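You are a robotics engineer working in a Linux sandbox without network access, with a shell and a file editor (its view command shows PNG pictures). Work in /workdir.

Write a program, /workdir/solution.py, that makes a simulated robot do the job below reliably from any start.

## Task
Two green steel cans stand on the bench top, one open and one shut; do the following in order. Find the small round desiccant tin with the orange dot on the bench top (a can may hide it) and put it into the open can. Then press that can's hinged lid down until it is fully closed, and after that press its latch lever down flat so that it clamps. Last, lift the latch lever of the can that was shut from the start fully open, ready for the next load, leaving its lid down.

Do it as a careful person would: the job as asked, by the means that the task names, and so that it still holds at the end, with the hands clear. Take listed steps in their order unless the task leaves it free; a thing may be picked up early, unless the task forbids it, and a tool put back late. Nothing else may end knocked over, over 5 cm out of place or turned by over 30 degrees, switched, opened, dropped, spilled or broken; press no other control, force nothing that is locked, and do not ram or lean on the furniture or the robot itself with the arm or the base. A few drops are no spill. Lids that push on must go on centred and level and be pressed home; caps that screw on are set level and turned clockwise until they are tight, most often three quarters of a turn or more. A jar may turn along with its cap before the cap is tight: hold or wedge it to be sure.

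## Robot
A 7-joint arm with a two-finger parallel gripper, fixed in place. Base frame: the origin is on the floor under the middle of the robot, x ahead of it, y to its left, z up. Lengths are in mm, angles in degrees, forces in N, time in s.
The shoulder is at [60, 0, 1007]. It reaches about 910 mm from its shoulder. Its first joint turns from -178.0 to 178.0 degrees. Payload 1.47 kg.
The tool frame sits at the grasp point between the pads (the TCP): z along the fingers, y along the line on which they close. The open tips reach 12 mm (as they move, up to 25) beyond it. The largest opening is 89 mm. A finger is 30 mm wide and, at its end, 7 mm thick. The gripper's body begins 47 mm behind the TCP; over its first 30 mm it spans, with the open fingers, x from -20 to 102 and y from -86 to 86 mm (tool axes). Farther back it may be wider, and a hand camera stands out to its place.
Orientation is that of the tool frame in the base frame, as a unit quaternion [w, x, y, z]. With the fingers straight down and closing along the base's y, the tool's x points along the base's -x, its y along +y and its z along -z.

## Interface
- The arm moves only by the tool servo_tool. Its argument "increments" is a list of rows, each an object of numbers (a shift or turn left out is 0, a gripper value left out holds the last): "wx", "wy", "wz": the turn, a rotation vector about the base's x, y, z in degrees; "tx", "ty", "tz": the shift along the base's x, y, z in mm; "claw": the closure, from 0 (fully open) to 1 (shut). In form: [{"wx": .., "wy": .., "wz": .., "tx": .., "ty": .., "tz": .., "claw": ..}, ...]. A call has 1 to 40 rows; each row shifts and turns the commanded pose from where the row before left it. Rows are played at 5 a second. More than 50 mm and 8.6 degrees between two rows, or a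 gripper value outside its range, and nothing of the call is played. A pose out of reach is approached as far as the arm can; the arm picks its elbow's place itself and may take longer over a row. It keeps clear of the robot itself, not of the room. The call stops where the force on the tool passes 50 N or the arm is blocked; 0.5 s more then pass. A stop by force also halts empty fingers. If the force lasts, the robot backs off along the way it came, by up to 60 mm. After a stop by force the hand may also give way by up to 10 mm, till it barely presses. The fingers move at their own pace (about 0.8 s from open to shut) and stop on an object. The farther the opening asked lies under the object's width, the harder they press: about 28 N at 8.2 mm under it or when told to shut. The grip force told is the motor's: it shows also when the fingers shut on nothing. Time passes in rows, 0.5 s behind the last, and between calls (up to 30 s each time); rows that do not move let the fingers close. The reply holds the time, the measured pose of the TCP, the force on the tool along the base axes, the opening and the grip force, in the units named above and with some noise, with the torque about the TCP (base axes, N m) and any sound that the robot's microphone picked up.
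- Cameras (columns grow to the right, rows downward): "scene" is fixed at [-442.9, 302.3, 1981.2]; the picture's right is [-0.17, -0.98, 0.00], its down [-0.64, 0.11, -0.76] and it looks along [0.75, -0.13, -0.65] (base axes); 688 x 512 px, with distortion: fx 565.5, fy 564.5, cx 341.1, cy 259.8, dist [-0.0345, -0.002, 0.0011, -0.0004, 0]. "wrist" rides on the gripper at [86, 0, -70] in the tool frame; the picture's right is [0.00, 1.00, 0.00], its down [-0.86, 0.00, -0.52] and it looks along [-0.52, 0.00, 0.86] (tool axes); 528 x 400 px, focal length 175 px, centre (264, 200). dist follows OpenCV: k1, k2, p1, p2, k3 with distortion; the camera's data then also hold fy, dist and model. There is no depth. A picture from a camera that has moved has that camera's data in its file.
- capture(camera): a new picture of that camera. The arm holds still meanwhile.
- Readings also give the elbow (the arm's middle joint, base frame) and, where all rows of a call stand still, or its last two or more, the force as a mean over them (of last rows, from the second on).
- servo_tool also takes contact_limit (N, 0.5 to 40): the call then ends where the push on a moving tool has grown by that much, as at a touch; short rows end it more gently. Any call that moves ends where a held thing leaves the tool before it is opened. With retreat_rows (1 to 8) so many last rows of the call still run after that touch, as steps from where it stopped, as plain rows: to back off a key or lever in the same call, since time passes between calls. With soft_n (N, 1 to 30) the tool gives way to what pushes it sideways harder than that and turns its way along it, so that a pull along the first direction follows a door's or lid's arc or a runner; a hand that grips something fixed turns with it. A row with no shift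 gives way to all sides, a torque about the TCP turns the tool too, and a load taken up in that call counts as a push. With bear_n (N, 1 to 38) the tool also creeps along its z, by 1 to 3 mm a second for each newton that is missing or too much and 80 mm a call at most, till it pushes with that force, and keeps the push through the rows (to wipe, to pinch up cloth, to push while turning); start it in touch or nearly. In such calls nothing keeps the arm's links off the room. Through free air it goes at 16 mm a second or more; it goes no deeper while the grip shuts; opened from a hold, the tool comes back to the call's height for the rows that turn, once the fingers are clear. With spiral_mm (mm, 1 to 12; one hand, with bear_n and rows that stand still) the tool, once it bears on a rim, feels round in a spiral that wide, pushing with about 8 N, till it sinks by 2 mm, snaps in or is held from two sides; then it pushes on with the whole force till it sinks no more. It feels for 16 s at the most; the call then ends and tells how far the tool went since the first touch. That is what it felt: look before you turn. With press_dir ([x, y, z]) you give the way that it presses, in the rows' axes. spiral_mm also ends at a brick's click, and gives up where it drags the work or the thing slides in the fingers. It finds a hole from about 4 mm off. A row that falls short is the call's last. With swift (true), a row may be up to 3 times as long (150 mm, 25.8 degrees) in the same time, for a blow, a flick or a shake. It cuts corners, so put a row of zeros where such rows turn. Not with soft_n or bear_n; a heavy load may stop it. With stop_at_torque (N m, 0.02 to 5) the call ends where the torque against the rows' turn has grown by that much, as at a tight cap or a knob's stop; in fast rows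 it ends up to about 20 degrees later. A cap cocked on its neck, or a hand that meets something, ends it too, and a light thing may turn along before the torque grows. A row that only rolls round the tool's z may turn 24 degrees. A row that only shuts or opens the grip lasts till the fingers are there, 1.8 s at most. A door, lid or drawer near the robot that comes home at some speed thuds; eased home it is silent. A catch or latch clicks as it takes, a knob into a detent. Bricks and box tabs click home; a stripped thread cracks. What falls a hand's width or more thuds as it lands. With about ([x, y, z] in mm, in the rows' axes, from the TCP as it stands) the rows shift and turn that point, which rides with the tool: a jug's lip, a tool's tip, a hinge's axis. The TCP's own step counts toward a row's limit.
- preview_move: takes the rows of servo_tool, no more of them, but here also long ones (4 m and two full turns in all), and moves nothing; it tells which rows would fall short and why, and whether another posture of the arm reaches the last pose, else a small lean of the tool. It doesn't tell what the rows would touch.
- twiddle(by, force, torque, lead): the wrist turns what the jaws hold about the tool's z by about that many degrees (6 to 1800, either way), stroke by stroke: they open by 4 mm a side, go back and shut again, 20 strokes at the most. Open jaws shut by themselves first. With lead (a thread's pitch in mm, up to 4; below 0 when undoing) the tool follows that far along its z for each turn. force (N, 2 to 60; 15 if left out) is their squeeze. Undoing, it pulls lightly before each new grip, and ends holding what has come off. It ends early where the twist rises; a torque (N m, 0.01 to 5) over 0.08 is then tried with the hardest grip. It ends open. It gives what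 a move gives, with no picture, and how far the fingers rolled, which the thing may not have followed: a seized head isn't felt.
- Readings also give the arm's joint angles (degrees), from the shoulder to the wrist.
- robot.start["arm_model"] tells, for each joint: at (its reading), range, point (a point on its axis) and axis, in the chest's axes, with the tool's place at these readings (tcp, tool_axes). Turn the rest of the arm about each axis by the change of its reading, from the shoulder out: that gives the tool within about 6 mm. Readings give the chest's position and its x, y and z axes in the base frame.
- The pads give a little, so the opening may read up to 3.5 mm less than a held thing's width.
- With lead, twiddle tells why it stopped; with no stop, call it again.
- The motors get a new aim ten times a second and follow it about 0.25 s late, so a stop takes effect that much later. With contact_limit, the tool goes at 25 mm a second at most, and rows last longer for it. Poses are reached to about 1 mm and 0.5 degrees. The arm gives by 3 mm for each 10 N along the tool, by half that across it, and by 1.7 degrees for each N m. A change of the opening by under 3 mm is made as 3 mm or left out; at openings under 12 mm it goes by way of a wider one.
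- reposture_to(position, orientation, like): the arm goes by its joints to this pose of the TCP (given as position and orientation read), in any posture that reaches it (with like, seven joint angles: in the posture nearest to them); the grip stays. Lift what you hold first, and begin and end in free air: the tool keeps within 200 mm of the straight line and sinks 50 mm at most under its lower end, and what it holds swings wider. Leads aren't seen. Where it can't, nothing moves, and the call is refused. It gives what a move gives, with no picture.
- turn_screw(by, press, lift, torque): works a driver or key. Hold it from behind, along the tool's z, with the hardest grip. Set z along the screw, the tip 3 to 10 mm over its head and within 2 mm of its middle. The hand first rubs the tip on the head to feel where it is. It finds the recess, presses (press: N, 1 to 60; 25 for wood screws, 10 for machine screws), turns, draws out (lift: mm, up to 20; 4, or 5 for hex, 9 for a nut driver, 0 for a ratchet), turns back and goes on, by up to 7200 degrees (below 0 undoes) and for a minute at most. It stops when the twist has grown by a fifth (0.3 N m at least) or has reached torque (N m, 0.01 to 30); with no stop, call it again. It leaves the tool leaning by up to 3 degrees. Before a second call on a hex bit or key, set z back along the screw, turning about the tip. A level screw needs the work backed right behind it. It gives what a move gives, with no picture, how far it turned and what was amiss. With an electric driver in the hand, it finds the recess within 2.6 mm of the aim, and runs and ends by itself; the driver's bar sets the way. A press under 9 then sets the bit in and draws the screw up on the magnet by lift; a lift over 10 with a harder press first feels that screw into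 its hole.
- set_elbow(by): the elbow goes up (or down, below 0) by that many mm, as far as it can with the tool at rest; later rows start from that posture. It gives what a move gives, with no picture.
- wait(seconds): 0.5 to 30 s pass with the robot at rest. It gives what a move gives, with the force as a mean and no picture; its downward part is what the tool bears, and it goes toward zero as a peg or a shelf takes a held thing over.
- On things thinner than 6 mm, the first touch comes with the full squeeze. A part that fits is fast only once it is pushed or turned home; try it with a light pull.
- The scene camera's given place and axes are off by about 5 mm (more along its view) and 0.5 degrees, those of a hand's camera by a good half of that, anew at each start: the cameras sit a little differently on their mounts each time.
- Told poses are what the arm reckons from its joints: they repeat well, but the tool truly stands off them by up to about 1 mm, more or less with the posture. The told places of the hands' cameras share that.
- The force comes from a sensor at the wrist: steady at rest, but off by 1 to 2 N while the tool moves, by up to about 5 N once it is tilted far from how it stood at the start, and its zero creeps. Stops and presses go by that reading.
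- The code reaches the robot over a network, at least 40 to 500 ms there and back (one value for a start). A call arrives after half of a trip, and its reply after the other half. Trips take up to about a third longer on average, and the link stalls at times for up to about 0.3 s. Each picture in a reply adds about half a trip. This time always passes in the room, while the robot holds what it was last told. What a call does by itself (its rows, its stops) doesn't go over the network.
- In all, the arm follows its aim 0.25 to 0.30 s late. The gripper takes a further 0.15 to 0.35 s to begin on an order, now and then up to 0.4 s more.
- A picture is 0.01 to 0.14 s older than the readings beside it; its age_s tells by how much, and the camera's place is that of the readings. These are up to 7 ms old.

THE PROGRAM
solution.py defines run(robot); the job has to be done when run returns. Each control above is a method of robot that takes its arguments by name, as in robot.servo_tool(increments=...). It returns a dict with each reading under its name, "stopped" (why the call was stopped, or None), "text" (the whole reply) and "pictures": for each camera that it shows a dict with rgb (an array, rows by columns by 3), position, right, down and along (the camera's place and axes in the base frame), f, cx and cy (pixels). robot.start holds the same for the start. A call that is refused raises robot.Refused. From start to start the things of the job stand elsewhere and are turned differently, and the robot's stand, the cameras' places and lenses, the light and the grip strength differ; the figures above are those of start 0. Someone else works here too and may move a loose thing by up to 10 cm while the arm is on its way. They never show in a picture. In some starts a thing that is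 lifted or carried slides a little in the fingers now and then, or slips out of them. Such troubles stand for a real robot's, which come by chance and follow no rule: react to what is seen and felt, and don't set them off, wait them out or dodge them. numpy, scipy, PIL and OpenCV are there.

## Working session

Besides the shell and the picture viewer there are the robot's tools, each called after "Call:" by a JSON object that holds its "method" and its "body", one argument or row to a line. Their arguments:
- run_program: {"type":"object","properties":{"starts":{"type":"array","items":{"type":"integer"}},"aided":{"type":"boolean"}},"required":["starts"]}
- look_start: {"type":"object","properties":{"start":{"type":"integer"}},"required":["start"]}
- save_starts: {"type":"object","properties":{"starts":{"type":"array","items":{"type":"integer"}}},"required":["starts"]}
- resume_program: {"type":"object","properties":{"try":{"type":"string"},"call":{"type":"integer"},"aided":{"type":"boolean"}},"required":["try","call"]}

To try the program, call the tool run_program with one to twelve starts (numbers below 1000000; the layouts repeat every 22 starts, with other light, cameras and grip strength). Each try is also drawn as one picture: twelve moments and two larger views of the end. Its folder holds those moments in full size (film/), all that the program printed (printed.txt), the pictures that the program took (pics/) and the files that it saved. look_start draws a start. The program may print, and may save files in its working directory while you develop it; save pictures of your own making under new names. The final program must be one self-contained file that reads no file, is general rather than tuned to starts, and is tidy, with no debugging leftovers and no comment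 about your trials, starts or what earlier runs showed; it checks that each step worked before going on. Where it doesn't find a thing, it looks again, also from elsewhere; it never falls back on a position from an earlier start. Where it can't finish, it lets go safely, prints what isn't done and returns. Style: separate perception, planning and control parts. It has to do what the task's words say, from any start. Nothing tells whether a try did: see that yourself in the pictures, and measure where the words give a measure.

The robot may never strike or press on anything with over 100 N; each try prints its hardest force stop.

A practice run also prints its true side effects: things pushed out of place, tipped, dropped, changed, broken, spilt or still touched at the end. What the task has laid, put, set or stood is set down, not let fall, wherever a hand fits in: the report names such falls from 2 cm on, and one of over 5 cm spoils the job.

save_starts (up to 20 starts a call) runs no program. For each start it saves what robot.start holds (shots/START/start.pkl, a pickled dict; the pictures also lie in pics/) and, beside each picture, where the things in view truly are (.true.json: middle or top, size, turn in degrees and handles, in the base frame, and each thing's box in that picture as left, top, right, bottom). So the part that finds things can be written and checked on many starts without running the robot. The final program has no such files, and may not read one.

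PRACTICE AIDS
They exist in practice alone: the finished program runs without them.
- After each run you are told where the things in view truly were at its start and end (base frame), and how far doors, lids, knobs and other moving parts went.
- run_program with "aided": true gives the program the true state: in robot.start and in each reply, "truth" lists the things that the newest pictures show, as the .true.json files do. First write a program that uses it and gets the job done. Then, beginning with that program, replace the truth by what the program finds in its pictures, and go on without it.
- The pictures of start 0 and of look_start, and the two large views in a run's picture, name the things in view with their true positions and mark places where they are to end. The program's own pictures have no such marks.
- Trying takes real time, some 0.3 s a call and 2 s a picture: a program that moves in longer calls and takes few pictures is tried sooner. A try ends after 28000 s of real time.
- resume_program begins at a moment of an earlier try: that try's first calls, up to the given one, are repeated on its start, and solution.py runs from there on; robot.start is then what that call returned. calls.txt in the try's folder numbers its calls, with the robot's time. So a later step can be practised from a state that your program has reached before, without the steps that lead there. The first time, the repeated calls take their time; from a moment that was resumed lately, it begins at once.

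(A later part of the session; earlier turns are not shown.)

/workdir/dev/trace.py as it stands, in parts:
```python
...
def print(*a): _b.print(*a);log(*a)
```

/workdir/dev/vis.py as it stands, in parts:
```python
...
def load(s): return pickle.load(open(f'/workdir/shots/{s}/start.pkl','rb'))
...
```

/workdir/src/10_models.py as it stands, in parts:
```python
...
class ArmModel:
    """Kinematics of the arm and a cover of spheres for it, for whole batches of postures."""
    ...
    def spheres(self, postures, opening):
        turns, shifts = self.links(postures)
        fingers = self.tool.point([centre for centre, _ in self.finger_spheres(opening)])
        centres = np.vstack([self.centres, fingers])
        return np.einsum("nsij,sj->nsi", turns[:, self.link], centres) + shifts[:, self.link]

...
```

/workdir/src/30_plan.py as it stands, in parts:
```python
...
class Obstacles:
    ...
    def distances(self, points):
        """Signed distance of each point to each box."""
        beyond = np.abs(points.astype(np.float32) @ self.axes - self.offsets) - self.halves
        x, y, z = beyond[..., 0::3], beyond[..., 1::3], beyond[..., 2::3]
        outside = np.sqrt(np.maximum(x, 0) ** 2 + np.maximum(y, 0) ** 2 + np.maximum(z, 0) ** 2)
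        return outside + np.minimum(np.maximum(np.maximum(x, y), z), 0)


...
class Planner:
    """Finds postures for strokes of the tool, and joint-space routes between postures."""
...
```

Call:
{"method": "run_program", "body": {
  "starts": [1,2,4,5],
  "aided": true
}}

```text
start 1: the program ran to its end; ended at 146 s after 86 calls; force stops 0; side effects: none; picture: runs/014_start1/film.png
truly, at the start (base frame, mm): orange-dot desiccant tin middle [793.0, -10.0, 887.0], turned 95.0 degrees; waiting unmarked steel can top [431.0, 204.0, 883.0], turned -175.0 degrees; can lid middle [413.0, 393.0, 1209.0], turned to 103.0 degrees (shut 0.0, open 103.0); can latch middle [410.0, 425.0, 1401.0], turned to 70.0 degrees (shut 0.0, open 70.0); can latch middle [184.0, 467.0, 1022.0], turned to -0.0 degrees (shut 0.0, open 70.0); waiting unmarked steel can middle [432.0, 199.0, 971.0], turned -175.0 degrees
truly, at the end (base frame, mm): can lid middle [431.0, 202.0, 1066.0], turned to -0.0 degrees (shut 0.0, open 103.0); can latch middle [446.0, 45.0, 1022.0], turned to -0.0 degrees (shut 0.0, open 70.0); can latch middle [160.0, 440.0, 1052.0], turned to 67.9 degrees (shut 0.0, open 70.0); can lid middle [296.0, 578.0, 1066.0], turned to -0.0 degrees (shut 0.0, open 103.0); lot 2210 steel can middle [294.0, 576.0, 971.0], turned 135.0 degrees; waiting unmarked steel can middle [432.0, 199.0, 971.0], turned -175.0 degrees
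truly, parts that move: can lid turns from 0 (shut) to 103 (open) degrees: 103 at the start, -0 to 103 on the way, -0 at the end; can latch turns from 0 (shut) to 70 (open) degrees: 70 at the start, 70 to 70 on the way, 70 at the end; can latch turns from 0 (shut) to 70 (open) degrees: -0 at the start, -0 to -0 on the way, -0 at the end; can lid turns from 0 (shut) to 103 (open) degrees: 103 at the start, -0 to 103 on the way, -0 at the end; can lid turns from 0 (shut) to 103 (open) degrees: -0 at the start, -0 to -0 on the way, -0 at the end; right bench drawer slides from 0 (shut) to 360 (open) mm: 0 at the start, 0 to 0 on the way, 0 at the end; can latch turns from 0 (shut) to 70 (open) degrees: 69.3 at the start, 69.3 to 69.3 on the way, 69.3 at the end; can latch turns from 0 (shut) to 70 (open) degrees: 43.4 at the start, -0 to 43.4 on the way, -0 at the end
The job is done.
refused 1

start 2: the program ran to its end; ended at 171 s after 95 calls; force stops 0; side effects: none; picture: runs/014_start2/film.png
truly, at the start (base frame, mm): orange-dot desiccant tin middle [668.0, -12.0, 887.0], turned 76.0 degrees; can lid middle [562.0, -27.0, 1209.0], turned to 103.0 degrees (shut 0.0, open 103.0); can latch middle [583.0, -50.0, 1401.0], turned to 70.0 degrees (shut 0.0, open 70.0); can latch middle [220.0, 432.0, 1022.0], turned to -0.0 degrees (shut 0.0, open 70.0); waiting unmarked steel can middle [431.0, 118.0, 971.0], turned 42.0 degrees
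truly, at the end (base frame, mm): can lid middle [433.0, 116.0, 1066.0], turned to -0.0 degrees (shut 0.0, open 103.0); can latch middle [327.0, 232.0, 1022.0], turned to -0.0 degrees (shut 0.0, open 70.0); can latch middle [193.0, 406.0, 1052.0], turned to 68.1 degrees (shut 0.0, open 70.0); can lid middle [331.0, 543.0, 1066.0], turned to -0.0 degrees (shut 0.0, open 103.0); lot 2210 steel can middle [329.0, 541.0, 971.0], turned 135.0 degrees
truly, parts that move: can lid turns from 0 (shut) to 103 (open) degrees: 103 at the start, -0 to 103 on the way, -0 at the end; can latch turns from 0 (shut) to 70 (open) degrees: 70 at the start, 70 to 70 on the way, 70 at the end; can latch turns from 0 (shut) to 70 (open) degrees: -0 at the start, -0 to -0 on the way, -0 at the end; can lid turns from 0 (shut) to 103 (open) degrees: 103 at the start, 6 to 103 on the way, 6 at the end; can lid turns from 0 (shut) to 103 (open) degrees: -0 at the start, -0 to 0.4 on the way, -0 at the end; right bench drawer slides from 0 (shut) to 360 (open) mm: 0 at the start, 0 to 0 on the way, 0 at the end; can latch turns from 0 (shut) to 70 (open) degrees: 68.5 at the start, 68.5 to 68.5 on the way, 68.5 at the end; can lid turns from 0 (shut) to 103 (open) degrees: -0 at the start, -0 to -0 on the way, -0 at the end
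The job is done.
refused 0

start 4: the program ran to its end; ended at 171 s after 94 calls; force stops 0; side effects: none; picture: runs/014_start4/film.png
truly, at the start (base frame, mm): orange-dot desiccant tin middle [741.0, -222.0, 887.0], turned 14.0 degrees; waiting unmarked steel can top [418.0, 132.0, 883.0], turned -137.0 degrees; can lid middle [289.0, 272.0, 1209.0], turned to 103.0 degrees (shut 0.0, open 103.0); can latch middle [267.0, 295.0, 1401.0], turned to 70.0 degrees (shut 0.0, open 70.0); can latch middle [220.0, 432.0, 1022.0], turned to -0.0 degrees (shut 0.0, open 70.0); waiting unmarked steel can middle [421.0, 129.0, 971.0], turned -137.0 degrees
truly, at the end (base frame, mm): can lid middle [417.0, 128.0, 1066.0], turned to -0.0 degrees (shut 0.0, open 103.0); can latch middle [521.0, 10.0, 1022.0], turned to -0.0 degrees (shut 0.0, open 70.0); can latch middle [193.0, 407.0, 1052.0], turned to 67.6 degrees (shut 0.0, open 70.0); can lid middle [331.0, 544.0, 1066.0], turned to -0.0 degrees (shut 0.0, open 103.0); lot 2210 steel can middle [329.0, 542.0, 971.0], turned 135.0 degrees; waiting unmarked steel can middle [419.0, 126.0, 971.0], turned -139.0 degrees
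truly, parts that move: can lid turns from 0 (shut) to 103 (open) degrees: 103 at the start, -0 to 103 on the way, -0 at the end; can latch turns from 0 (shut) to 70 (open) degrees: 70 at the start, 70 to 70 on the way, 70 at the end; can latch turns from 0 (shut) to 70 (open) degrees: -0 at the start, -0 to -0 on the way, 0 at the end; right bench drawer slides from 0 (shut) to 360 (open) mm: 0 at the start, 0 to 0 on the way, 0 at the end; can lid turns from 0 (shut) to 103 (open) degrees: 103 at the start, 103 to 103 on the way, 103 at the end; can lid turns from 0 (shut) to 103 (open) degrees: -0 at the start, -0 to 0.7 on the way, -0 at the end; can latch turns from 0 (shut) to 70 (open) degrees: 67.9 at the start, 67.9 to 67.9 on the way, 67.9 at the end; can latch turns from 0 (shut) to 70 (open) degrees: 43.5 at the start, -0 to 43.5 on the way, -0 at the end
While clamping its latch: the lever is seen 26 degrees open
The job is done.
refused 0

start 5: the program ran to its end; ended at 197 s after 109 calls; force stops 0; side effects: none; picture: runs/014_start5/film.png
truly, at the start (base frame, mm): orange-dot desiccant tin middle [594.0, -59.0, 887.0], turned 151.0 degrees; waiting unmarked steel can top [430.0, 192.0, 883.0], turned -86.0 degrees; can lid middle [240.0, 179.0, 1209.0], turned to 103.0 degrees (shut 0.0, open 103.0); can latch middle [208.0, 177.0, 1401.0], turned to 70.0 degrees (shut 0.0, open 70.0); can latch middle [113.0, 538.0, 1022.0], turned to -0.0 degrees (shut 0.0, open 70.0); waiting unmarked steel can middle [434.0, 193.0, 971.0], turned -86.0 degrees; metal frame middle [566.0, 495.0, 1045.0], turned -45.0 degrees; brass cartridge middle [673.0, 235.0, 893.0], turned 48.0 degrees
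truly, at the end (base frame, mm): can lid middle [432.0, 191.0, 1066.0], turned to -0.0 degrees (shut 0.0, open 103.0); can latch middle [589.0, 201.0, 1022.0], turned to -0.0 degrees (shut 0.0, open 70.0); can latch middle [88.0, 511.0, 1052.0], turned to 67.8 degrees (shut 0.0, open 70.0); can lid middle [225.0, 649.0, 1066.0], turned to -0.0 degrees (shut 0.0, open 103.0); lot 2210 steel can middle [223.0, 647.0, 971.0], turned 135.0 degrees
truly, parts that move: can lid turns from 0 (shut) to 103 (open) degrees: 103 at the start, -0 to 103 on the way, -0 at the end; can latch turns from 0 (shut) to 70 (open) degrees: 70 at the start, 70 to 70 on the way, 70 at the end; can latch turns from 0 (shut) to 70 (open) degrees: -0 at the start, -0 to -0 on the way, 0 at the end; right bench drawer slides from 0 (shut) to 360 (open) mm: 0 at the start, 0 to 0 on the way, 0 at the end; can latch turns from 0 (shut) to 70 (open) degrees: 68.3 at the start, 68.3 to 68.3 on the way, 68.3 at the end; can latch turns from 0 (shut) to 70 (open) degrees: 45.8 at the start, -0 to 45.8 on the way, -0 at the end; can lid turns from 0 (shut) to 103 (open) degrees: -0 at the start, -0 to -0 on the way, -0 at the end; can lid turns from 0 (shut) to 103 (open) degrees: -0 at the start, -0 to 0.4 on the way, -0 at the end
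While closing that can's lid: no way was found for the arm
While clamping its latch: the lever is seen 20 degrees open
The job is done.
refused 0
```

```bash
cd /workdir; grep -n -B12 -A3 "While" runs/014_start4/trace.txt | cut -c1-200; echo; grep -n -B7 -A3 "While" runs/014_start5/trace.txt | cut -c1-200; tail -12 runs/014_start1/trace.txt | cut -c1-200; grep -B2 -A2 REFUSED runs/014_start1/trace.txt | cut -c1-200
```

```text
62-  follow 0.8s  [415.2 129.3 -48.5] lid 0 +-0.8 [ 332.8  545.8 -135. ] lid 0 +-1.3 cam [0.2 6.3 0.5]
63-  adjust PressLever swing=-1 lean=30 roll=-180 rock=19 radiu=54 acros=0 room 15.9 score 76 [14, 16, -29, 74, 14, 101, 37]
64-#55 servo t104 [ 564.   -40.1 1110.4] F [-0.5 -0.5  0.4] op 0.0 21.7 q [14, 16, -29, 74, 14, 101, 36]   [-0.0, 43.5, -0.0]
65-#56 servo t108 [ 543.7  -16.9 1035.5] F [-0.1 -0.7  0.5] op 0.0 22.2 q [10, 21, -27, 81, 24, 104, 33]   [-0.0, 11.0, -0.0]
66-#57 servo t110 [ 538.2  -10.7 1032.3] F [ 0.2 -0.6 -0.2] op 0.0 22.1 q [10, 21, -26, 82, 25, 104, 33]  ['heard: click', 'stopped in row 9: the force on the tool changed by as much a'] [-0.0, -0.0, 
67-#58 servo t112 [ 550.   -24.4 1068.2] F [-0.3 -0.4 -0.1] op 0.0 22.5 q [5, 26, -26, 68, 27, 114, 34]   [-0.0, -0.0, -0.0]
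68-  plans 464 0.3s Look dista=212 eleva=44 azimu=-104 roll=-59 dip=14 room 86.2 score 78 [-2, 24, -32, 64, 41, 112, 107]
69-#59 servo t114 [ 549.9  -24.4 1067.9] F [-0.4 -0.3 -0.1] op 88.8 0.1 q [5, 26, -26, 68, 27, 114, 34]   [-0.0, -0.0, -0.0]
70-#60 repos t116 [ 577.2  -57.3 1114.3] F [-0.3 -0.4 -0.1] op 88.8 0.0 q [0, 24, -28, 65, 35, 111, 71]  dq 1  [-0.0, -0.0, -0.0]
71-#61 repos t117 [ 574.9  -82.9 1142. ] F [-0.2 -0.9  0.1] op 88.8 0.1 q [-2, 24, -32, 64, 41, 112, 108]  dq 0  [-0.0, -0.0, -0.0]
72-  follow 1.0s  [415.3 129.2 -48.6] lid 0 +-0.7 [ 332.3  545.5 -134.9] lid 0 +-1.2 cam [0.2 6.2 0.6]
73-  angle 0 lever 26.0
74:While clamping its latch: the lever is seen 26 degrees open
75-  plans 410 1.0s PressLever swing=-3 lean=28 roll=-168 rock=1 radiu=50 acros=0 room 16.4 score 76 [0, 31, -25, 53, 29, 121, 50]
76-#64 servo t122 [ 574.9  -82.9 1142. ] F [-0.2 -0.8  0. ] op 0.0 22.4 q [-2, 24, -32, 64, 41, 112, 107]   [-0.0, -0.0, -0.0]
77-#65 repos t124 [ 565.8  -42.6 1109.7] F [-0.3 -0.4  0.3] op 0.0 22.8 q [-2, 31, -21, 53, 27, 120, 51]  dq 4  [-0.0, -0.0, -0.0]

42-#35 repos t66 [ 210.3   32.  1339. ] F [ 0.9  0.4 -0.8] op 61.6 0.0 q [13, -65, -29, 122, 43, 98, -78]  dq 28  [103.0, 70.0, -0.0]
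43-#36 repos t67 [ 222.6   41.4 1342.7] F [ 0.8  0.5 -0.9] op 61.6 0.0 q [13, -66, -29, 125, 47, 94, -82]  dq 57  [103.0, 70.0, -0.0]
44-#37 repos t68 [ 221.9   41.8 1324.9] F [ 0.7  0.3 -0.6] op 61.6 0.1 q [12, -66, -28, 125, 43, 95, -81]  dq 28  [103.0, 70.0, -0.0]
45-#38 repos t70 [ 227.5   35.4 1323.7] F [ 0.7  0.2 -1.1] op 61.6 0.0 q [9, -54, -35, 125, 56, 109, -93]  dq 55  [103.0, 70.0, -0.0]
46-#39 repos t71 [ 202.1   16.6 1323.4] F [ 0.6  0.3 -1.2] op 61.6 0.1 q [12, -53, -38, 120, 52, 116, -88]  dq 25  [103.0, 70.0, -0.0]
47-#40 repos t72 [ 227.4   35.6 1323.4] F [ 0.7  0.5 -1.4] op 61.6 0.1 q [10, -54, -36, 126, 56, 109, -93]  dq 54  [103.0, 70.0, -0.0]
48-#41 repos t73 [ 224.9   49.4 1295.9] F [ 0.5  0.4 -0.8] op 61.6 0.0 q [6, -55, -31, 126, 50, 109, -90]  dq 31  [103.0, 70.0, -0.0]
49:While closing that can's lid: no way was found for the arm
50-  plans 390 1.1s LowerLid side=-1 camer=-1 radiu=273 first=4 last=-1 tilt=5 room 14.4 score 78 [7, -55, -36, 129, 61, 109, -93]
51-#42 repos t76 [ 225.9   35.3 1330.8] F [ 0.6  0.3 -1.5] op 61.6 0.1 q [1, -51, -35, 128, 64, 114, -96]  dq 6  [103.0, 70.0, -0.0]
52-  follow 1.0s  [432.2 193.4   4. ] lid 103 +-1.3 [ 227.   651.9 -134.7] lid 0 +-1.6 cam [-0.2 -1.4  2. ]
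--
82-#71 servo t131 [ 612.3  188.6 1036.5] F [ 0.5  0.5 -0.4] op 0.0 22.5 q [6, 33, -2, 65, 35, 98, -3]  ['heard: click', 'stopped in row 9: the force on the tool changed by as much a'] [-0.0, -0.0, -0.
83-#72 servo t133 [ 625.9  176.  1068.8] F [-0.3  0.1 -0.4] op 0.0 22.6 q [3, 41, -1, 48, 36, 108, 2]   [-0.0, -0.0, -0.0]
84-  plans 301 0.3s Look dista=256 eleva=48 azimu=-58 roll=-140 dip=12 room 81.6 score 79 [0, 31, -6, 49, 36, 103, 16]
85-#73 servo t135 [ 625.9  175.7 1069.1] F [-0.1  0.  -0.4] op 88.8 0.0 q [3, 41, -1, 48, 36, 108, 2]   [-0.0, -0.0, -0.0]
86-#74 repos t136 [ 643.4  111.1 1164.5] F [ 1.  -0.5 -0.5] op 88.8 0.1 q [0, 30, -6, 49, 36, 103, 16]  dq 0  [-0.0, -0.0, -0.0]
87-  follow 0.9s  [429.1 191.    3.4] lid 0 +-1.0 [ 223.9  651.8 -134.8] lid 0 +-1.2 cam [-2.5 -2.1  1.1]
88-  angle 0 lever 20.0
89:While clamping its latch: the lever is seen 20 degrees open
90-  plans 183 0.7s PressLever swing=-67 lean=44 roll=115 rock=10 radiu=45 acros=0 room 12.0 score 63 [-1, 37, 6, 49, 37, 100, 4]
91-#77 servo t141 [ 643.8  111.8 1163.9] F [0.3 0.3 0.1] op 0.0 22.5 q [0, 31, -6, 49, 36, 103, 16]   [-0.0, -0.0, -0.0]
92-#78 repos t143 [ 647.   187.8 1113.3] F [ 0.   0.1 -0.4] op 0.0 22.8 q [-1, 37, 7, 50, 36, 100, 4]  dq 1  [-0.0, -0.0, -0.0]
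#77 servo t132 [173.7 453.6 995.8] F [-0.3  0.4  0. ] op 80.1 0.1 q [68, -21, 15, 148, -91, 28, -64]   [-0.0, -0.0, -0.0, -0.0]
#78 servo t134 [172.1 454.4 996.6] F [-1.6  1.6  1.7] op 55.9 28.0 q [68, -21, 15, 148, -91, 28, -64]   [-0.0, -0.0, 0.0, -0.0]
#79 servo t139 [ 138.6  418.4 1065.7] F [ 0.  -4.2 -2. ] op 55.9 27.8 q [90, -2, -14, 102, 6, 90, -150]   [-0.0, -0.0, 70.0, 0.6]
#80 servo t141 [ 138.6  418.4 1065.2] F [ 0.1 -0.4  0.2] op 79.6 0.1 q [90, -2, -13, 102, 6, 90, -150]   [-0.0, -0.0, 67.9, -0.0]
#81 servo t142 [ 143.9  424.2 1100.6] F [ 0.2 -0.5  0. ] op 79.6 0.1 q [89, 0, -13, 93, 6, 97, -150]   [-0.0, -0.0, 67.9, -0.0]
  plans 267 0.2s Look dista=212 eleva=65 azimu=-195 roll=-100 dip=19 room 72.0 score 78 [92, 1, -8, 84, -12, 99, -93]
#82 servo t144 [ 144.1  424.2 1100.5] F [ 0.1 -0.5  0.2] op 88.4 0.0 q [88, 0, -13, 93, 6, 97, -150]   [-0.0, -0.0, 67.9, -0.0]
#83 repos t146 [ 162.9  442.7 1160.3] F [ 0.2 -0.1  0.4] op 88.4 0.1 q [91, 1, -8, 84, -12, 99, -93]  dq 0  [-0.0, -0.0, 67.9, -0.0]
  follow 0.9s  [431.9 205.8 -84.5] lid 0 +-1.0 [ 297.4  581.  -134.1] lid 0 +-0.8 cam [-6.   1.  -2.9]
  angle 1 lever 68.0
The job is done.
refused 1
  find_tin True [794.2  -7.5 894. ]
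  plans 303 0.4s Look dista=392 eleva=50 azimu=-134 roll=96 dip=26 room 68.6 score 70 [-5, -69, -13, 128, 25, 92, -44]
REFUSED reposture_to it found no way there; nothing moved [ -5. -69. -13. 128.  25.  92. -44.]
#1 repos t4 [ 272.5   22.7 1236.6] F [-0.4  0.   0.3] op 88.9 0.0 q [23, -51, -17, 114, 7, 103, -98]  dq 1  [103.0, 70.0, -0.0]
#2 repos t6 [ 242.2   24.7 1257.5] F [-0.4  0.   0.1] op 88.9 0.0 q [-34, -63, -9, 126, 39, 106, -62]  dq 29  [103.0, 70.0, -0.0]
```

```bash
cd /workdir && sed -n 28,43p runs/014_start5/trace.txt | cut -c1-170; grep -h " dq \([7-9]\|[1-9][0-9]\) " runs/01[34]*/trace.txt runs/01[0-3]*/printed.txt 2>/dev/null | sed 's/F \[[^]]*\]//' | cut -c1-120; cat > tmp/s1.py <<'EOF'
exec(open('/workdir/dev/lib.py').read())
import re
st=vis.load(5);m=ArmModel(st);pl=Planner(m);print(m.low,m.high)
def parts(q):
    c=m.spheres(np.array([q],float),60).astype(np.float32);d=(pl.stand.distances(c)-m.radii[:,None])[0][m.link>1].min(0)
    a,b=pl.pairs;own=(np.linalg.norm(c[:,a]-c[:,b],axis=2)-m.radii[a]-m.radii[b]).min();return d.round(),round(float(own))
for q in ([-5,-69,-13,128,25,92,-44],[-34,-63,-9,126,39,106,-62],[13,-65,-29,122,43,98,-78],[13,-66,-29,125,47,94,-82],[9,-54,-35,125,56,109,-93],[7,-55,-36,129,61,109,-93],[1,-51,-35,128,64,114,-96],[70,-86,-75,152,-138,19,-33]): print(q,parts(q))
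R=[]
for f in glob.glob('runs/*/trace.txt')+glob.glob('runs/01[0-3]*/printed.txt'):
    for l in open(f):
        g=re.search(r'^#\d+ (\w+) .* q \[([^\]]*)\]',l)
        if g: q=list(map(float,g.group(2).split(',')));d,o=parts(q);R.append([*d,o,g.group(1)=='repos'])
R=np.array(R);print(len(R),np.sort(R[R[:,4]==1],0)[:8],np.sort(R[R[:,4]==0],0)[:8])
EOF
python3 tmp/s1.py
```

```text
#22 servo t48 [ 475.3  195.6 1137.5] F [0.1 0.2 0. ] op 57.6 0.0 q [128, -36, -72, 89, -35, 102, -102]   [103.0, 70.0, -0.0]
  follow 0.8s  [432.5 194.3   4. ] lid 103 +-2.2 [ 227.2  652.8 -134.8] lid 0 +-3.0 cam [ 0.6 -1.5  2.1]
  find_tin True [476.8 199.3 894. ]
  plans 373 1.1s LowerLid side=-1 camer=-1 radiu=273 first=24 last=-21 tilt=3 room 12.9 score 70 [92, -92, -17, 116, -13, 85, -27]
#25 servo t52 [ 474.9  196.7 1137.5] F [ 0.4  0.2 -0.1] op 61.6 0.1 q [129, -36, -72, 89, -34, 102, -102]   [103.0, 70.0, -0.0]
#26 repos t55 [ 420.5   36.1 1385.5] F [ 0.7  0.  -0.5] op 61.6 0.1 q [63, -40, -54, 91, 35, 88, -102]  dq 52  [103.0, 70.0, -0.0]
#27 repos t56 [ 308.2   41.6 1415.1] F [ 0.4  0.1 -1.2] op 61.6 0.0 q [51, -47, -43, 95, 40, 97, -79]  dq 26  [103.0, 70.0, -0.0]
#28 repos t58 [ 242.4   44.8 1353.8] F [ 0.2 -0.1 -0.3] op 61.6 0.0 q [45, -56, -33, 104, 29, 103, -75]  dq 24  [103.0, 70.0, -0.0]
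#29 repos t59 [ 235.3   28.4 1367.6] F [ 0.8 -0.3 -1. ] op 61.6 0.1 q [42, -60, -32, 105, 28, 99, -74]  dq 26  [103.0, 70.0, -0.0]
#30 repos t60 [ 222.    41.2 1346.7] F [ 0.7  0.5 -0.9] op 61.6 0.1 q [11, -66, -29, 126, 49, 94, -83]  dq 62  [103.0, 70.0, -0.0]
#31 repos t62 [ 192.3   38.3 1319.3] F [ 0.6  0.4 -0.7] op 61.6 0.1 q [12, -67, -28, 123, 41, 101, -81]  dq 31  [103.0, 70.0, -0.0]
#32 repos t63 [ 221.9   41.7 1346.5] F [ 0.8  0.5 -0.8] op 61.6 0.0 q [11, -66, -28, 126, 49, 94, -82]  dq 62  [103.0, 70.0, -0.0]
#33 repos t64 [ 211.2   45.  1347.8] F [ 1.2  0.2 -0.9] op 61.6 0.0 q [20, -66, -28, 121, 41, 95, -72]  dq 21  [103.0, 70.0, -0.0]
#34 repos t65 [ 222.9   41.7 1342.1] F [ 0.6  0.2 -0.9] op 61.6 0.1 q [13, -66, -29, 125, 47, 94, -82]  dq 57  [103.0, 70.0, -0.0]
#35 repos t66 [ 210.3   32.  1339. ] F [ 0.9  0.4 -0.8] op 61.6 0.0 q [13, -65, -29, 122, 43, 98, -78]  dq 28  [103.0, 70.0, -0.0]
#36 repos t67 [ 222.6   41.4 1342.7] F [ 0.8  0.5 -0.9] op 61.6 0.0 q [13, -66, -29, 125, 47, 94, -82]  dq 57  [103.0, 70.0, -0.0]
#2 repos t6 [ 242.2   24.7 1257.5]  op 88.9 0.0 q [-34, -63, -9, 126, 39, 106, -62]  dq 29  [103.0, 70.0, -0.0]
#31 repos t60 [ 261.   371.  1211.9]  op 61.6 0.0 q [69, -4, 25, 105, -66, 109, -50]  dq 7  [103.0, 70.0, -0.0, -0.0]
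#32 repos t62 [ 269.   384.3 1254. ]  op 61.6 0.0 q [69, -2, 26, 102, -75, 112, -73]  dq 9  [103.0, 70.0, -0.0, -0.0]
#33 repos t63 [ 275.5  395.  1272.7]  op 61.6 0.2 q [69, 1, 27, 101, -83, 115, -89]  dq 10  [103.0, 70.0, -0.0, -0.0]
#17 repos t33 [ 387.5 -177.4 1206.1]  op 51.6 27.6 q [81, -56, -48, 85, -43, 126, -85]  dq 14  [103.0, 70.0, -0.0]
#45 repos t92 [ 406.3  -51.5 1301.8]  op 88.4 0.2 q [-5, -53, -25, 141, -104, -26, 35]  dq 42  [-0.0, 46.2, -0.0]
#46 repos t94 [ 398.2 -139.5 1330.2]  op 88.4 0.0 q [-48, -41, -6, 122, -115, -43, 83]  dq 75  [-0.0, 46.2, -0.0]
#49 repos t99 [ 305.9  -12.6 1150.3]  op 88.4 0.0 q [18, -74, -25, 144, 1, 74, -43]  dq 27  [-0.0, 46.2, -0.0]
#50 repos t100 [ 306.4  -13.1 1150.8]  op 88.4 0.0 q [18, -73, -25, 144, 1, 74, -43]  dq 27  [-0.0, 46.2, -0.0]
#51 repos t102 [ 293.4   -4.5 1159.6]  op 88.4 0.2 q [29, -81, -23, 144, -9, 77, -25]  dq 16  [-0.0, 46.2, -0.0]
#52 repos t102 [ 293.4   -4.5 1159.5]  op 88.4 0.1 q [29, -81, -24, 144, -9, 77, -25]  dq 16  [-0.0, 46.2, -0.0]
#53 repos t103 [ 293.4   -4.5 1159.5]  op 88.4 0.0 q [29, -81, -24, 144, -9, 77, -25]  dq 16  [-0.0, 46.2, -0.0]
#54 repos t104 [ 293.4   -4.5 1159.5]  op 88.4 0.0 q [29, -81, -24, 144, -9, 77, -25]  dq 16  [-0.0, 46.2, -0.0]
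#77 repos t144 [ 217.   518.  1226.8]  op 88.8 0.1 q [38, 0, 46, 84, -28, 78, 127]  dq 8  [-0.0, -0.0, -0.0, -0.0]
#7 repos t14 [ 561.9  -94.5 1257.4]  op 72.0 0.0 q [99, -52, -60, 74, -40, 96, 31]  dq 20  [103.0, 70.0, -0.0]
#27 repos t56 [ 295.4  114.2 1352.6]  op 62.0 0.0 q [56, -75, -18, 132, -1, 53, -45]  dq 31  [103.0, 70.0, -0.0]
#26 repos t55 [ 420.5   36.1 1385.5]  op 61.6 0.1 q [63, -40, -54, 91, 35, 88, -102]  dq 52  [103.0, 70.0, -0.0]
#27 repos t56 [ 308.2   41.6 1415.1]  op 61.6 0.0 q [51, -47, -43, 95, 40, 97, -79]  dq 26  [103.0, 70.0, -0.0]
#28 repos t58 [ 242.4   44.8 1353.8]  op 61.6 0.0 q [45, -56, -33, 104, 29, 103, -75]  dq 24  [103.0, 70.0, -0.0]
#29 repos t59 [ 235.3   28.4 1367.6]  op 61.6 0.1 q [42, -60, -32, 105, 28, 99, -74]  dq 26  [103.0, 70.0, -0.0]
#30 repos t60 [ 222.    41.2 1346.7]  op 61.6 0.1 q [11, -66, -29, 126, 49, 94, -83]  dq 62  [103.0, 70.0, -0.0]
#31 repos t62 [ 192.3   38.3 1319.3]  op 61.6 0.1 q [12, -67, -28, 123, 41, 101, -81]  dq 31  [103.0, 70.0, -0.0]
#32 repos t63 [ 221.9   41.7 1346.5]  op 61.6 0.0 q [11, -66, -28, 126, 49, 94, -82]  dq 62  [103.0, 70.0, -0.0]
#33 repos t64 [ 211.2   45.  1347.8]  op 61.6 0.0 q [20, -66, -28, 121, 41, 95, -72]  dq 21  [103.0, 70.0, -0.0]
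#34 repos t65 [ 222.9   41.7 1342.1]  op 61.6 0.1 q [13, -66, -29, 125, 47, 94, -82]  dq 57  [103.0, 70.0, -0.0]
#35 repos t66 [ 210.3   32.  1339. ]  op 61.6 0.0 q [13, -65, -29, 122, 43, 98, -78]  dq 28  [103.0, 70.0, -0.0]
#36 repos t67 [ 222.6   41.4 1342.7]  op 61.6 0.0 q [13, -66, -29, 125, 47, 94, -82]  dq 57  [103.0, 70.0, -0.0]
#37 repos t68 [ 221.9   41.8 1324.9]  op 61.6 0.1 q [12, -66, -28, 125, 43, 95, -81]  dq 28  [103.0, 70.0, -0.0]
#38 repos t70 [ 227.5   35.4 1323.7]  op 61.6 0.0 q [9, -54, -35, 125, 56, 109, -93]  dq 55  [103.0, 70.0, -0.0]
#39 repos t71 [ 202.1   16.6 1323.4]  op 61.6 0.1 q [12, -53, -38, 120, 52, 116, -88]  dq 25  [103.0, 70.0, -0.0]
#40 repos t72 [ 227.4   35.6 1323.4]  op 61.6 0.1 q [10, -54, -36, 126, 56, 109, -93]  dq 54  [103.0, 70.0, -0.0]
#41 repos t73 [ 224.9   49.4 1295.9]  op 61.6 0.0 q [6, -55, -31, 126, 50, 109, -90]  dq 31  [103.0, 70.0, -0.0]
#4 repos t6 [ 194.3  414.9 1101.1]  op 88.8 0.1 q [87, 4, 11, 101, -46, 103, -16]  dq 9  [103.0, 70.0, -0.0, -0.0]
#9 repos t20 [ 530.7  -47.2 1377. ]  op 72.0 0.1 q [18, 2, -7, 56, -32, 100, 40]  dq 10  []
#20 repos t46 [ 536.7  101.7 1690.2]  op 52.0 28.2 q [5, 12, 13, 24, -8, 54, -35]  dq 7  []
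#21 repos t53 [ 520.2  205.7 1552.3]  op 52.0 27.1 q [52, 15, -29, 23, -15, 84, 35]  dq 22  []
#22 repos t55 [ 484.9  306.8 1463. ]  op 52.0 28.5 q [70, 21, -38, 26, -19, 95, 34]  dq 16  []
[-175. -116. -175.   -3. -175.  -95. -175.] [175. 118. 175. 181. 175. 178. 175.]
[-5, -69, -13, 128, 25, 92, -44] (array([281.,  63., 105.]), 167)
[-34, -63, -9, 126, 39, 106, -62] (array([299., -60.,  90.]), 149)
[13, -65, -29, 122, 43, 98, -78] (array([293., 126., 198.]), 151)
[13, -66, -29, 125, 47, 94, -82] (array([290., 126., 198.]), 150)
[9, -54, -35, 125, 56, 109, -93] (array([324., 112., 185.]), 139)
[7, -55, -36, 129, 61, 109, -93] (array([321., 107., 189.]), 139)
[1, -51, -35, 128, 64, 114, -96] (array([332.,  91., 167.]), 131)
[70, -86, -75, 152, -138, 19, -33] (array([230., 268., 433.]), 128)
493 [[202. -60.  48.  40.   1.]
 [225. -19.  49.  44.   1.]
 [234.   1.  52.  54.   1.]
 [240.  40.  53.  55.   1.]
 [240.  41.  63.  56.   1.]
 [244.  44.  71.  67.   1.]
 [244.  49.  71.  89.   1.]
 [244.  50.  72.  97.   1.]] [[178.  41.  51.  44.   0.]
 [178.  42.  52.  65.   0.]
 [185.  45.  65.  65.   0.]
 [209.  45.  66.  65.   0.]
 [222.  45.  66.  71.   0.]
 [230.  45.  67.  75.   0.]
 [230.  49.  72.  76.   0.]
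 [230.  49.  76.  76.   0.]]
```

```bash
cd /workdir && ls && wc -l src/*.py && cat mk.sh && cat src/00_head.py src/10_models.py
```

```text
__pycache__
dev
mk.sh
pics
runs
shots
solution.py
src
start0
tmp
   96 src/00_head.py
  259 src/10_models.py
  111 src/20_view.py
  102 src/22_cans.py
  146 src/24_track.py
   36 src/26_tin.py
  108 src/28_observer.py
  256 src/30_plan.py
  296 src/35_strokes.py
  104 src/40_ctrl.py
  271 src/50_job.py
 1785 total
#!/bin/sh
cd /workdir
if [ "$1" = final ]; then cat src/*.py > solution.py; else cat src/*.py dev/dbg.py dev/trace.py > solution.py; fi
python3 -m py_compile solution.py
"""Put the desiccant tin into the open can, shut and latch that can, then unlatch the other can.

Parts: geometry and models, perception, planning, control, and the job itself.
Lengths are in mm, angles in degrees, forces in N; positions are in the robot's base frame.
"""
from copy import deepcopy
from dataclasses import dataclass, replace
from types import SimpleNamespace

import cv2
import numpy as np
from scipy import ndimage
from scipy.spatial.transform import Rotation

UP = np.array([0.0, 0.0, 1.0])


class Failure(Exception):
    """A step could not be carried out."""


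# ======================================================================================
# Geometry
# ======================================================================================

def unit(vector):
    vector = np.asarray(vector, float)
    return vector / np.linalg.norm(vector, axis=-1, keepdims=True)


def turn(axis, angle):
    """Rotation matrix for a turn about a unit axis."""
    return Rotation.from_rotvec(np.radians(angle) * np.asarray(axis, float)).as_matrix()


def turn_between(start, end):
    """Rotation vector, in degrees, that takes one orientation to another."""
    return np.degrees(Rotation.from_matrix(end @ np.swapaxes(start, -1, -2)).as_rotvec())


def tool_axes(fingers, camera_side):
    """Tool orientation whose z runs along `fingers` and whose x leans to `camera_side`."""
    z = unit(fingers)
    x = unit(camera_side - z * np.dot(camera_side, z))
    return np.column_stack([x, np.cross(z, x), z])


def wrap(angle):
    return (angle + 180.0) % 360.0 - 180.0


@dataclass(frozen=True)
class Frame:
    """A rigid pose: an origin and three axes (the columns of `axes`)."""
    origin: np.ndarray
    axes: np.ndarray

    def point(self, local):
        return np.asarray(local, float) @ self.axes.T + self.origin

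    def local(self, point):
        return (np.asarray(point, float) - self.origin) @ self.axes

    def child(self, origin, axes):
        return Frame(self.point(origin), self.axes @ axes)

    def shifted(self, shift):
        return Frame(self.origin + shift, self.axes)

    def box(self, low, high):
        low, high = np.asarray(low, float), np.asarray(high, float)
        return Box(self.point((low + high) / 2), self.axes, (high - low) / 2)


@dataclass(frozen=True)
class Box:
    centre: np.ndarray
    axes: np.ndarray
    half: np.ndarray


BASE = Frame(np.zeros(3), np.eye(3))


def reading_pose(reading):
    """The tool's pose in one of the robot's replies."""
    w, x, y, z = reading["orientation"]
    return Frame(np.array(reading["position"], float), Rotation.from_quat([x, y, z, w]).as_matrix())


def camera_pose(picture):
    """A camera's pose as told with its picture: x to the right, y down, z along the view."""
    return Frame(np.array(picture["position"], float),
                 np.column_stack([unit(picture[key]) for key in ("right", "down", "along")]))


# ======================================================================================
# Models of the things, the workplace and the robot
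# ======================================================================================

BENCH_TOP = 880.0
TIN_RADIUS, TIN_HEIGHT = 26.0, 14.0
LOAD, SPARE = 0, 1  # the can that takes the tin, and the can that stands shut


@dataclass(frozen=True)
class Can:
    """A steel can. Its own x runs from the hinge to the latch, its z up from the bench top."""
    x: float
    y: float
    yaw: float
    lid: float = 0.0
    lever: float = 0.0

    HALF_LENGTH, HALF_WIDTH, HEIGHT, WALL = 147.5, 77.6, 183.0, 2.6
    LID_OPEN, LEVER_OPEN = 103.0, 70.0
    LID_LENGTH, LID_HALF_WIDTH, LID_TOP, LID_SKIRT = 302.0, 81.0, 7.0, -9.0
    LEVER_HALF_WIDTH, LEVER_FACE, LEVER_BEND, LIP_LENGTH = 28.5, 6.5, -65.5, 20.0

    @property
    def frame(self):
        return Frame(np.array([self.x, self.y, BENCH_TOP]), turn(UP, self.yaw))

    @property
    def lid_frame(self):
        """At the hinge; x runs along the lid, z out of its top."""
        return self.frame.child([-150.5, 0, 181], turn([0, -1, 0], self.lid))

    @property
    def lever_frame(self):
        """At the lever's pivot; the lever hangs along -z, and x points out of its face."""
        return self.lid_frame.child([305.5, 0, 3], turn([0, -1, 0], self.lever))

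    @property
    def lip_frame(self):
        """Like the lever's frame, for the lip that flares out from the lever's end."""
        return self.lever_frame.child([5.2, 0, self.LEVER_BEND], turn([0, -1, 0], 43))

    def body_boxes(self):
        """The four walls, or one block where the lid is down."""
        a, b, h, w = self.HALF_LENGTH, self.HALF_WIDTH, self.HEIGHT, self.WALL
        if self.lid == 0:
            return [self.frame.box((-a, -b, 0), (a, b, h))]
        spans = [((-a, -b, 0), (a, w - b, h)), ((-a, b - w, 0), (a, b, h)),
                 ((-a, -b, 0), (w - a, b, h)), ((a - w, -b, 0), (a, b, h))]
        return [self.frame.box(low, high) for low, high in spans]

    def lid_boxes(self):
        b = self.LID_HALF_WIDTH
        return [self.lid_frame.box((0, -b, self.LID_SKIRT), (self.LID_LENGTH, b, self.LID_TOP)),
                self.lid_frame.box((80, -5, 0), (221, 5, 29))]

    def lever_boxes(self):
        b = self.LEVER_HALF_WIDTH
        return [self.lever_frame.box((-4, -b, self.LEVER_BEND), (self.LEVER_FACE, b, 4)),
                self.lip_frame.box((-1.3, -b, -self.LIP_LENGTH), (1.3, b, 0))]

    def boxes(self):
        return self.body_boxes() + self.lid_boxes() + self.lever_boxes()

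    def outline_boxes(self):
        """What makes the can's outline in a picture: the body as a block, the lid, its skirts, the lever."""
        b, lid = self.LID_HALF_WIDTH, self.lid_frame
        return replace(self, lid=0).body_boxes() + [
            lid.box((0, -b, self.LID_TOP - 4), (self.LID_LENGTH, b, self.LID_TOP)),
            lid.box((0, -b, self.LID_SKIRT), (self.LID_LENGTH, 2 - b, self.LID_TOP)),
            lid.box((0, b - 2, self.LID_SKIRT), (self.LID_LENGTH, b, self.LID_TOP)),
            self.lever_frame.box((4, -self.LEVER_HALF_WIDTH, self.LEVER_BEND),
                                 (self.LEVER_FACE, self.LEVER_HALF_WIDTH, 1)),
            self.lever_boxes()[1]]

    def rim(self):
        """Points round the top of the body, just clear of it."""
        a, b, z = self.HALF_LENGTH, self.HALF_WIDTH, self.HEIGHT + 6
        corners = np.array([(a, b, z), (-a, b, z), (-a, -b, z), (a, -b, z)])
        return self.frame.point(np.linspace(corners, np.roll(corners, 1, 0), 5, endpoint=False).reshape(-1, 3))

    def covers(self, points, margin=0.0):
        """Whether points lie over the can's footprint, widened by `margin`."""
        limits = np.array([self.HALF_LENGTH, self.HALF_WIDTH]) + margin
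        return (np.abs(self.frame.local(points)[..., :2]) < limits).all(-1)

    @property
    def place(self):
        return np.array([self.x, self.y, self.yaw])

    def moved_to(self, place):
        return replace(self, x=float(place[0]), y=float(place[1]), yaw=float(wrap(place[2])))


class Bench:
    """The bench and its equipment. Its x runs from the front edge to the wall, its y to the left."""
    TOP = ((0, -900, -40), (800, 800, 0))
    TRAYS = [((332, y - 78, 0), (588, y + 78, 28)) for y in (-345, -605, -805)]
    FIXTURES = TRAYS + [
        ((-45, -900, -260), (800, 800, -40)),      # drawers and their handles
        ((380, -435, 0), (528, -257, 335)),        # metal frame
        ((640, -350, 0), (750, -190, 25)),         # mat with samples
        ((620, -900, 0), (800, -440, 420)),        # control panel
        ((260, 190, 0), (700, 500, 125)),          # scale
        ((620, -80, 0), (800, 800, 420)),          # things along the wall
        ((800, -1500, -880), (1000, 1500, 1500)),  # wall
        ((380, -1500, -880), (800, -920, 420)),    # conveyor
    ]

    def __init__(self, spare_can):
        """The spare can stands square to the bench, with its latch to the front."""
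        self.frame = spare_can.frame.child([320, 0, 0], turn(UP, 180))

    def boxes(self):
        return [self.frame.box(low, high) for low, high in [self.TOP] + self.FIXTURES]

    def tray_tops(self):
        return self.frame.point([(x, y, high[2]) for low, high in self.TRAYS
                                 for x in np.linspace(low[0], high[0], 8)[1:-1]
                                 for y in np.linspace(low[1], high[1], 6)[1:-1]])

    def holds(self, points, inset=0.0):
        """Whether points lie over the bench top, at least `inset` from its edges."""
        local = self.frame.local(points)[..., :2]
        return ((local > np.add(self.TOP[0][:2], inset)) & (local < np.subtract(self.TOP[1][:2], inset))).all(-1)


@dataclass
class Scene:
    """What is known of the workplace: the can to load, the can that stood shut, and the tin."""
    bench: Bench
    load_can: Can
    spare_can: Can
    tin: np.ndarray = None

    @property
    def cans(self):
        return self.load_can, self.spare_can

    def boxes(self):
        return self.bench.boxes() + self.load_can.boxes() + self.spare_can.boxes()


class ArmModel:
    """Kinematics of the arm and a cover of spheres for it, for whole batches of postures."""
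    # (link, end, end, radius), with all joints at zero and measured from the shoulder
    CAPSULES = [
        (0, (0, 0, -130), (0, 0, 0), 52), (0, (0, 0, 0), (0, 40, 0), 52),
        (1, (0, 70, 0), (0, 70, 115), 52), (1, (0, 35, 120), (0, 0, 125), 52),
        (2, (0, 0, 185), (0, 0, 240), 50), (2, (40, 25, 285), (52, -15, 293), 52),
        (3, (52, -65, 293), (-20, -65, 378), 50), (3, (-25, -25, 380), (-25, 8, 380), 50),
        (3, (-25, 0, 425), (-25, 0, 463), 46),
        (4, (-25, -5, 500), (-25, -60, 573), 42), (4, (-25, -60, 605), (-25, -55, 635), 42),
        (5, (-25, -15, 635), (-25, 22, 635), 46), (5, (-62, 5, 640), (-101, 0, 632), 47),
        (5, (-70, 0, 675), (-101, 0, 675), 44)]
    # (centre, radius) in the tool frame: flange, gripper body, side box, camera stalk and camera
    HAND = ([((0, 0, -168), 42), ((0, -44, -160), 13), ((0, 14, -135), 39), ((0, -14, -135), 39),
             ((2, 20, -103), 35), ((2, -20, -103), 35), ((5, 28, -72), 28), ((5, -28, -72), 28),
             ((5, 0, -72), 28), ((-45, 0, -84), 21), ((-45, 0, -106), 21),
             ((50, 0, -108), 11), ((68, 0, -96), 11), ((92, 0, -80), 21)])
    STAND = [((-140, -140, 0), (175, 215, 742)), ((-132, 138, 742), (-68, 202, 1500)),
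             ((-165, 50, 1470), (-30, 285, 1610))]
    OPEN, PAD_HALF_WIDTH, PAD_THICKNESS = 89.0, 16.0, 7.0

    def __init__(self, start):
        model = start["arm_model"]
        chest = Frame(np.array(start["chest position"]), np.array(start["chest axes"]).T)
        points, axes = np.array(model["point"], float), unit(model["axis"])
        tcp, tool = np.array(model["tcp"], float), np.array(model["tool_axes"], float)
        for i, angle in enumerate(model["at"]):
            back, pivot = turn(axes[i], -angle), points[i].copy()
            points[i:], axes[i:] = (points[i:] - pivot) @ back.T + pivot, axes[i:] @ back.T
            tcp, tool = (tcp - pivot) @ back.T + pivot, tool @ back.T
        self.points, self.axes = chest.point(points), axes @ chest.axes.T
        self.tool = chest.child(tcp, Rotation.from_matrix(tool.T).as_matrix())
        self.low, self.high = np.array(model["range"], float).T
        self.cross = np.cross(np.eye(3), self.axes[:, None])
        self.shoulder = self.points[1]
        hand, camera = reading_pose(start), camera_pose(start["pictures"]["wrist"])
        self.camera = Frame(hand.local(camera.origin), hand.axes.T @ camera.axes)
        cover = []
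        for link, a, b, radius in self.CAPSULES:
            count = int(np.linalg.norm(np.subtract(b, a)) // 45) + 2
            cover += [(link, centre, radius) for centre in np.linspace(a, b, count) + self.shoulder]
        self.arm_spheres = len(cover)
        cover += [(6, self.tool.point(centre), radius) for centre, radius in self.HAND]
        self.link = np.array([c[0] for c in cover] + [6] * len(self.finger_spheres(0)))
        self.centres = np.array([c[1] for c in cover])
        self.radii = np.array([c[2] for c in cover] + [r for _, r in self.finger_spheres(0)], float)
        self.is_pad = np.arange(len(self.link)) >= len(self.link) - 14

    @staticmethod
    def tip_reach(opening):
        """How far the finger tips stand beyond the TCP."""
        return np.sqrt(55.0 ** 2 - (opening / 2 - 9) ** 2) - 30.0

    @classmethod
    def finger_spheres(cls, opening):
        """Spheres on the finger linkage; the last fourteen cover the pads."""
        y, tip = opening / 2, cls.tip_reach(opening)
        swing = np.arcsin((y - 9) / 55) + np.radians(20)
        linkage = [((0, 35 + 46 * np.sin(swing), 46 * np.cos(swing) - 91), 9), ((0, y + 24, tip - 60), 14),
                   ((0, y + 12, tip - 42), 15)]
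        pads = [((x, y + 3.5, tip - back), 5) for back in (5, 26) for x in (-11, 0, 11)]
        pads.append(((0, y + 7, tip - 24), 8))
        return [((x, side * y, z), r) for part in (linkage, pads) for side in (1, -1) for (x, y, z), r in part]

    @classmethod
    def hand_outline(cls, opening):
        """Corner pairs, in the tool frame, of boxes round the gripper's body and fingers."""
        y, tip = opening / 2, cls.tip_reach(opening)
        finger = [((-17, y - 2, tip - 40), (17, y + 10, tip + 2)), ((-19, y - 6, tip - 64), (19, y + 30, tip - 30)),
                  ((-19, 5, -70), (19, y + 48, tip - 52))]
        mirrored = [((low[0], -high[1], low[2]), (high[0], -low[1], high[2])) for low, high in finger]
        return [((-22, -54, -110), (36, 54, -47))] + finger + mirrored

    def links(self, postures):
        """Rotation and shift of each link from its zero place: (n, 7, 3, 3) and (n, 7, 3)."""
        angles = np.radians(np.atleast_2d(postures))[..., None, None]
        own = np.eye(3) + np.sin(angles) * self.cross + (1 - np.cos(angles)) * (self.cross @ self.cross)
        shifts = self.points - np.einsum("nkij,kj->nki", own, self.points)
        for k in range(1, 7):
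            shifts[:, k] = shifts[:, k - 1] + np.einsum("nij,nj->ni", own[:, k - 1], shifts[:, k])
            own[:, k] = own[:, k - 1] @ own[:, k]
        return own, shifts

    def tool_poses(self, postures):
        turns, shifts = self.links(postures)
        return turns[:, 6] @ self.tool.origin + shifts[:, 6], turns[:, 6] @ self.tool.axes

    def tool_frame(self, posture):
        positions, axes = self.tool_poses(posture)
        return Frame(positions[0], axes[0])

    def spheres(self, postures, opening):
        turns, shifts = self.links(postures)
        fingers = self.tool.point([centre for centre, _ in self.finger_spheres(opening)])
        centres = np.vstack([self.centres, fingers])
        return np.einsum("nsij,sj->nsi", turns[:, self.link], centres) + shifts[:, self.link]

    def solve(self, postures, positions, axes, steps):
        """Least-motion steps towards tool poses. Returns the postures and which of them got there."""
        postures = np.array(postures, float)
        for step in range(steps + 1):
            turns, shifts = self.links(postures)
            tcp = turns[:, 6] @ self.tool.origin + shifts[:, 6]
            error = np.hstack([(positions - tcp) / 200,
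                               np.radians(turn_between(turns[:, 6] @ self.tool.axes, axes))])
            if step == steps:
                return postures, np.linalg.norm(error, axis=1) < 0.004
            spin = np.einsum("nkij,kj->nki", turns, self.axes)
            lever = tcp[:, None] - np.einsum("nkij,kj->nki", turns, self.points) - shifts
            jacobian = np.concatenate([np.cross(spin, lever) / 200, spin], axis=2)
            normal = np.swapaxes(jacobian, 1, 2) @ jacobian + 1e-3 * np.eye(6)
            change = np.degrees(jacobian @ np.linalg.solve(normal, error[..., None]))[..., 0]
            change /= np.maximum(1, np.abs(change).max(axis=1, keepdims=True) / 25)
            postures = np.clip(postures + change, self.low, self.high)
```

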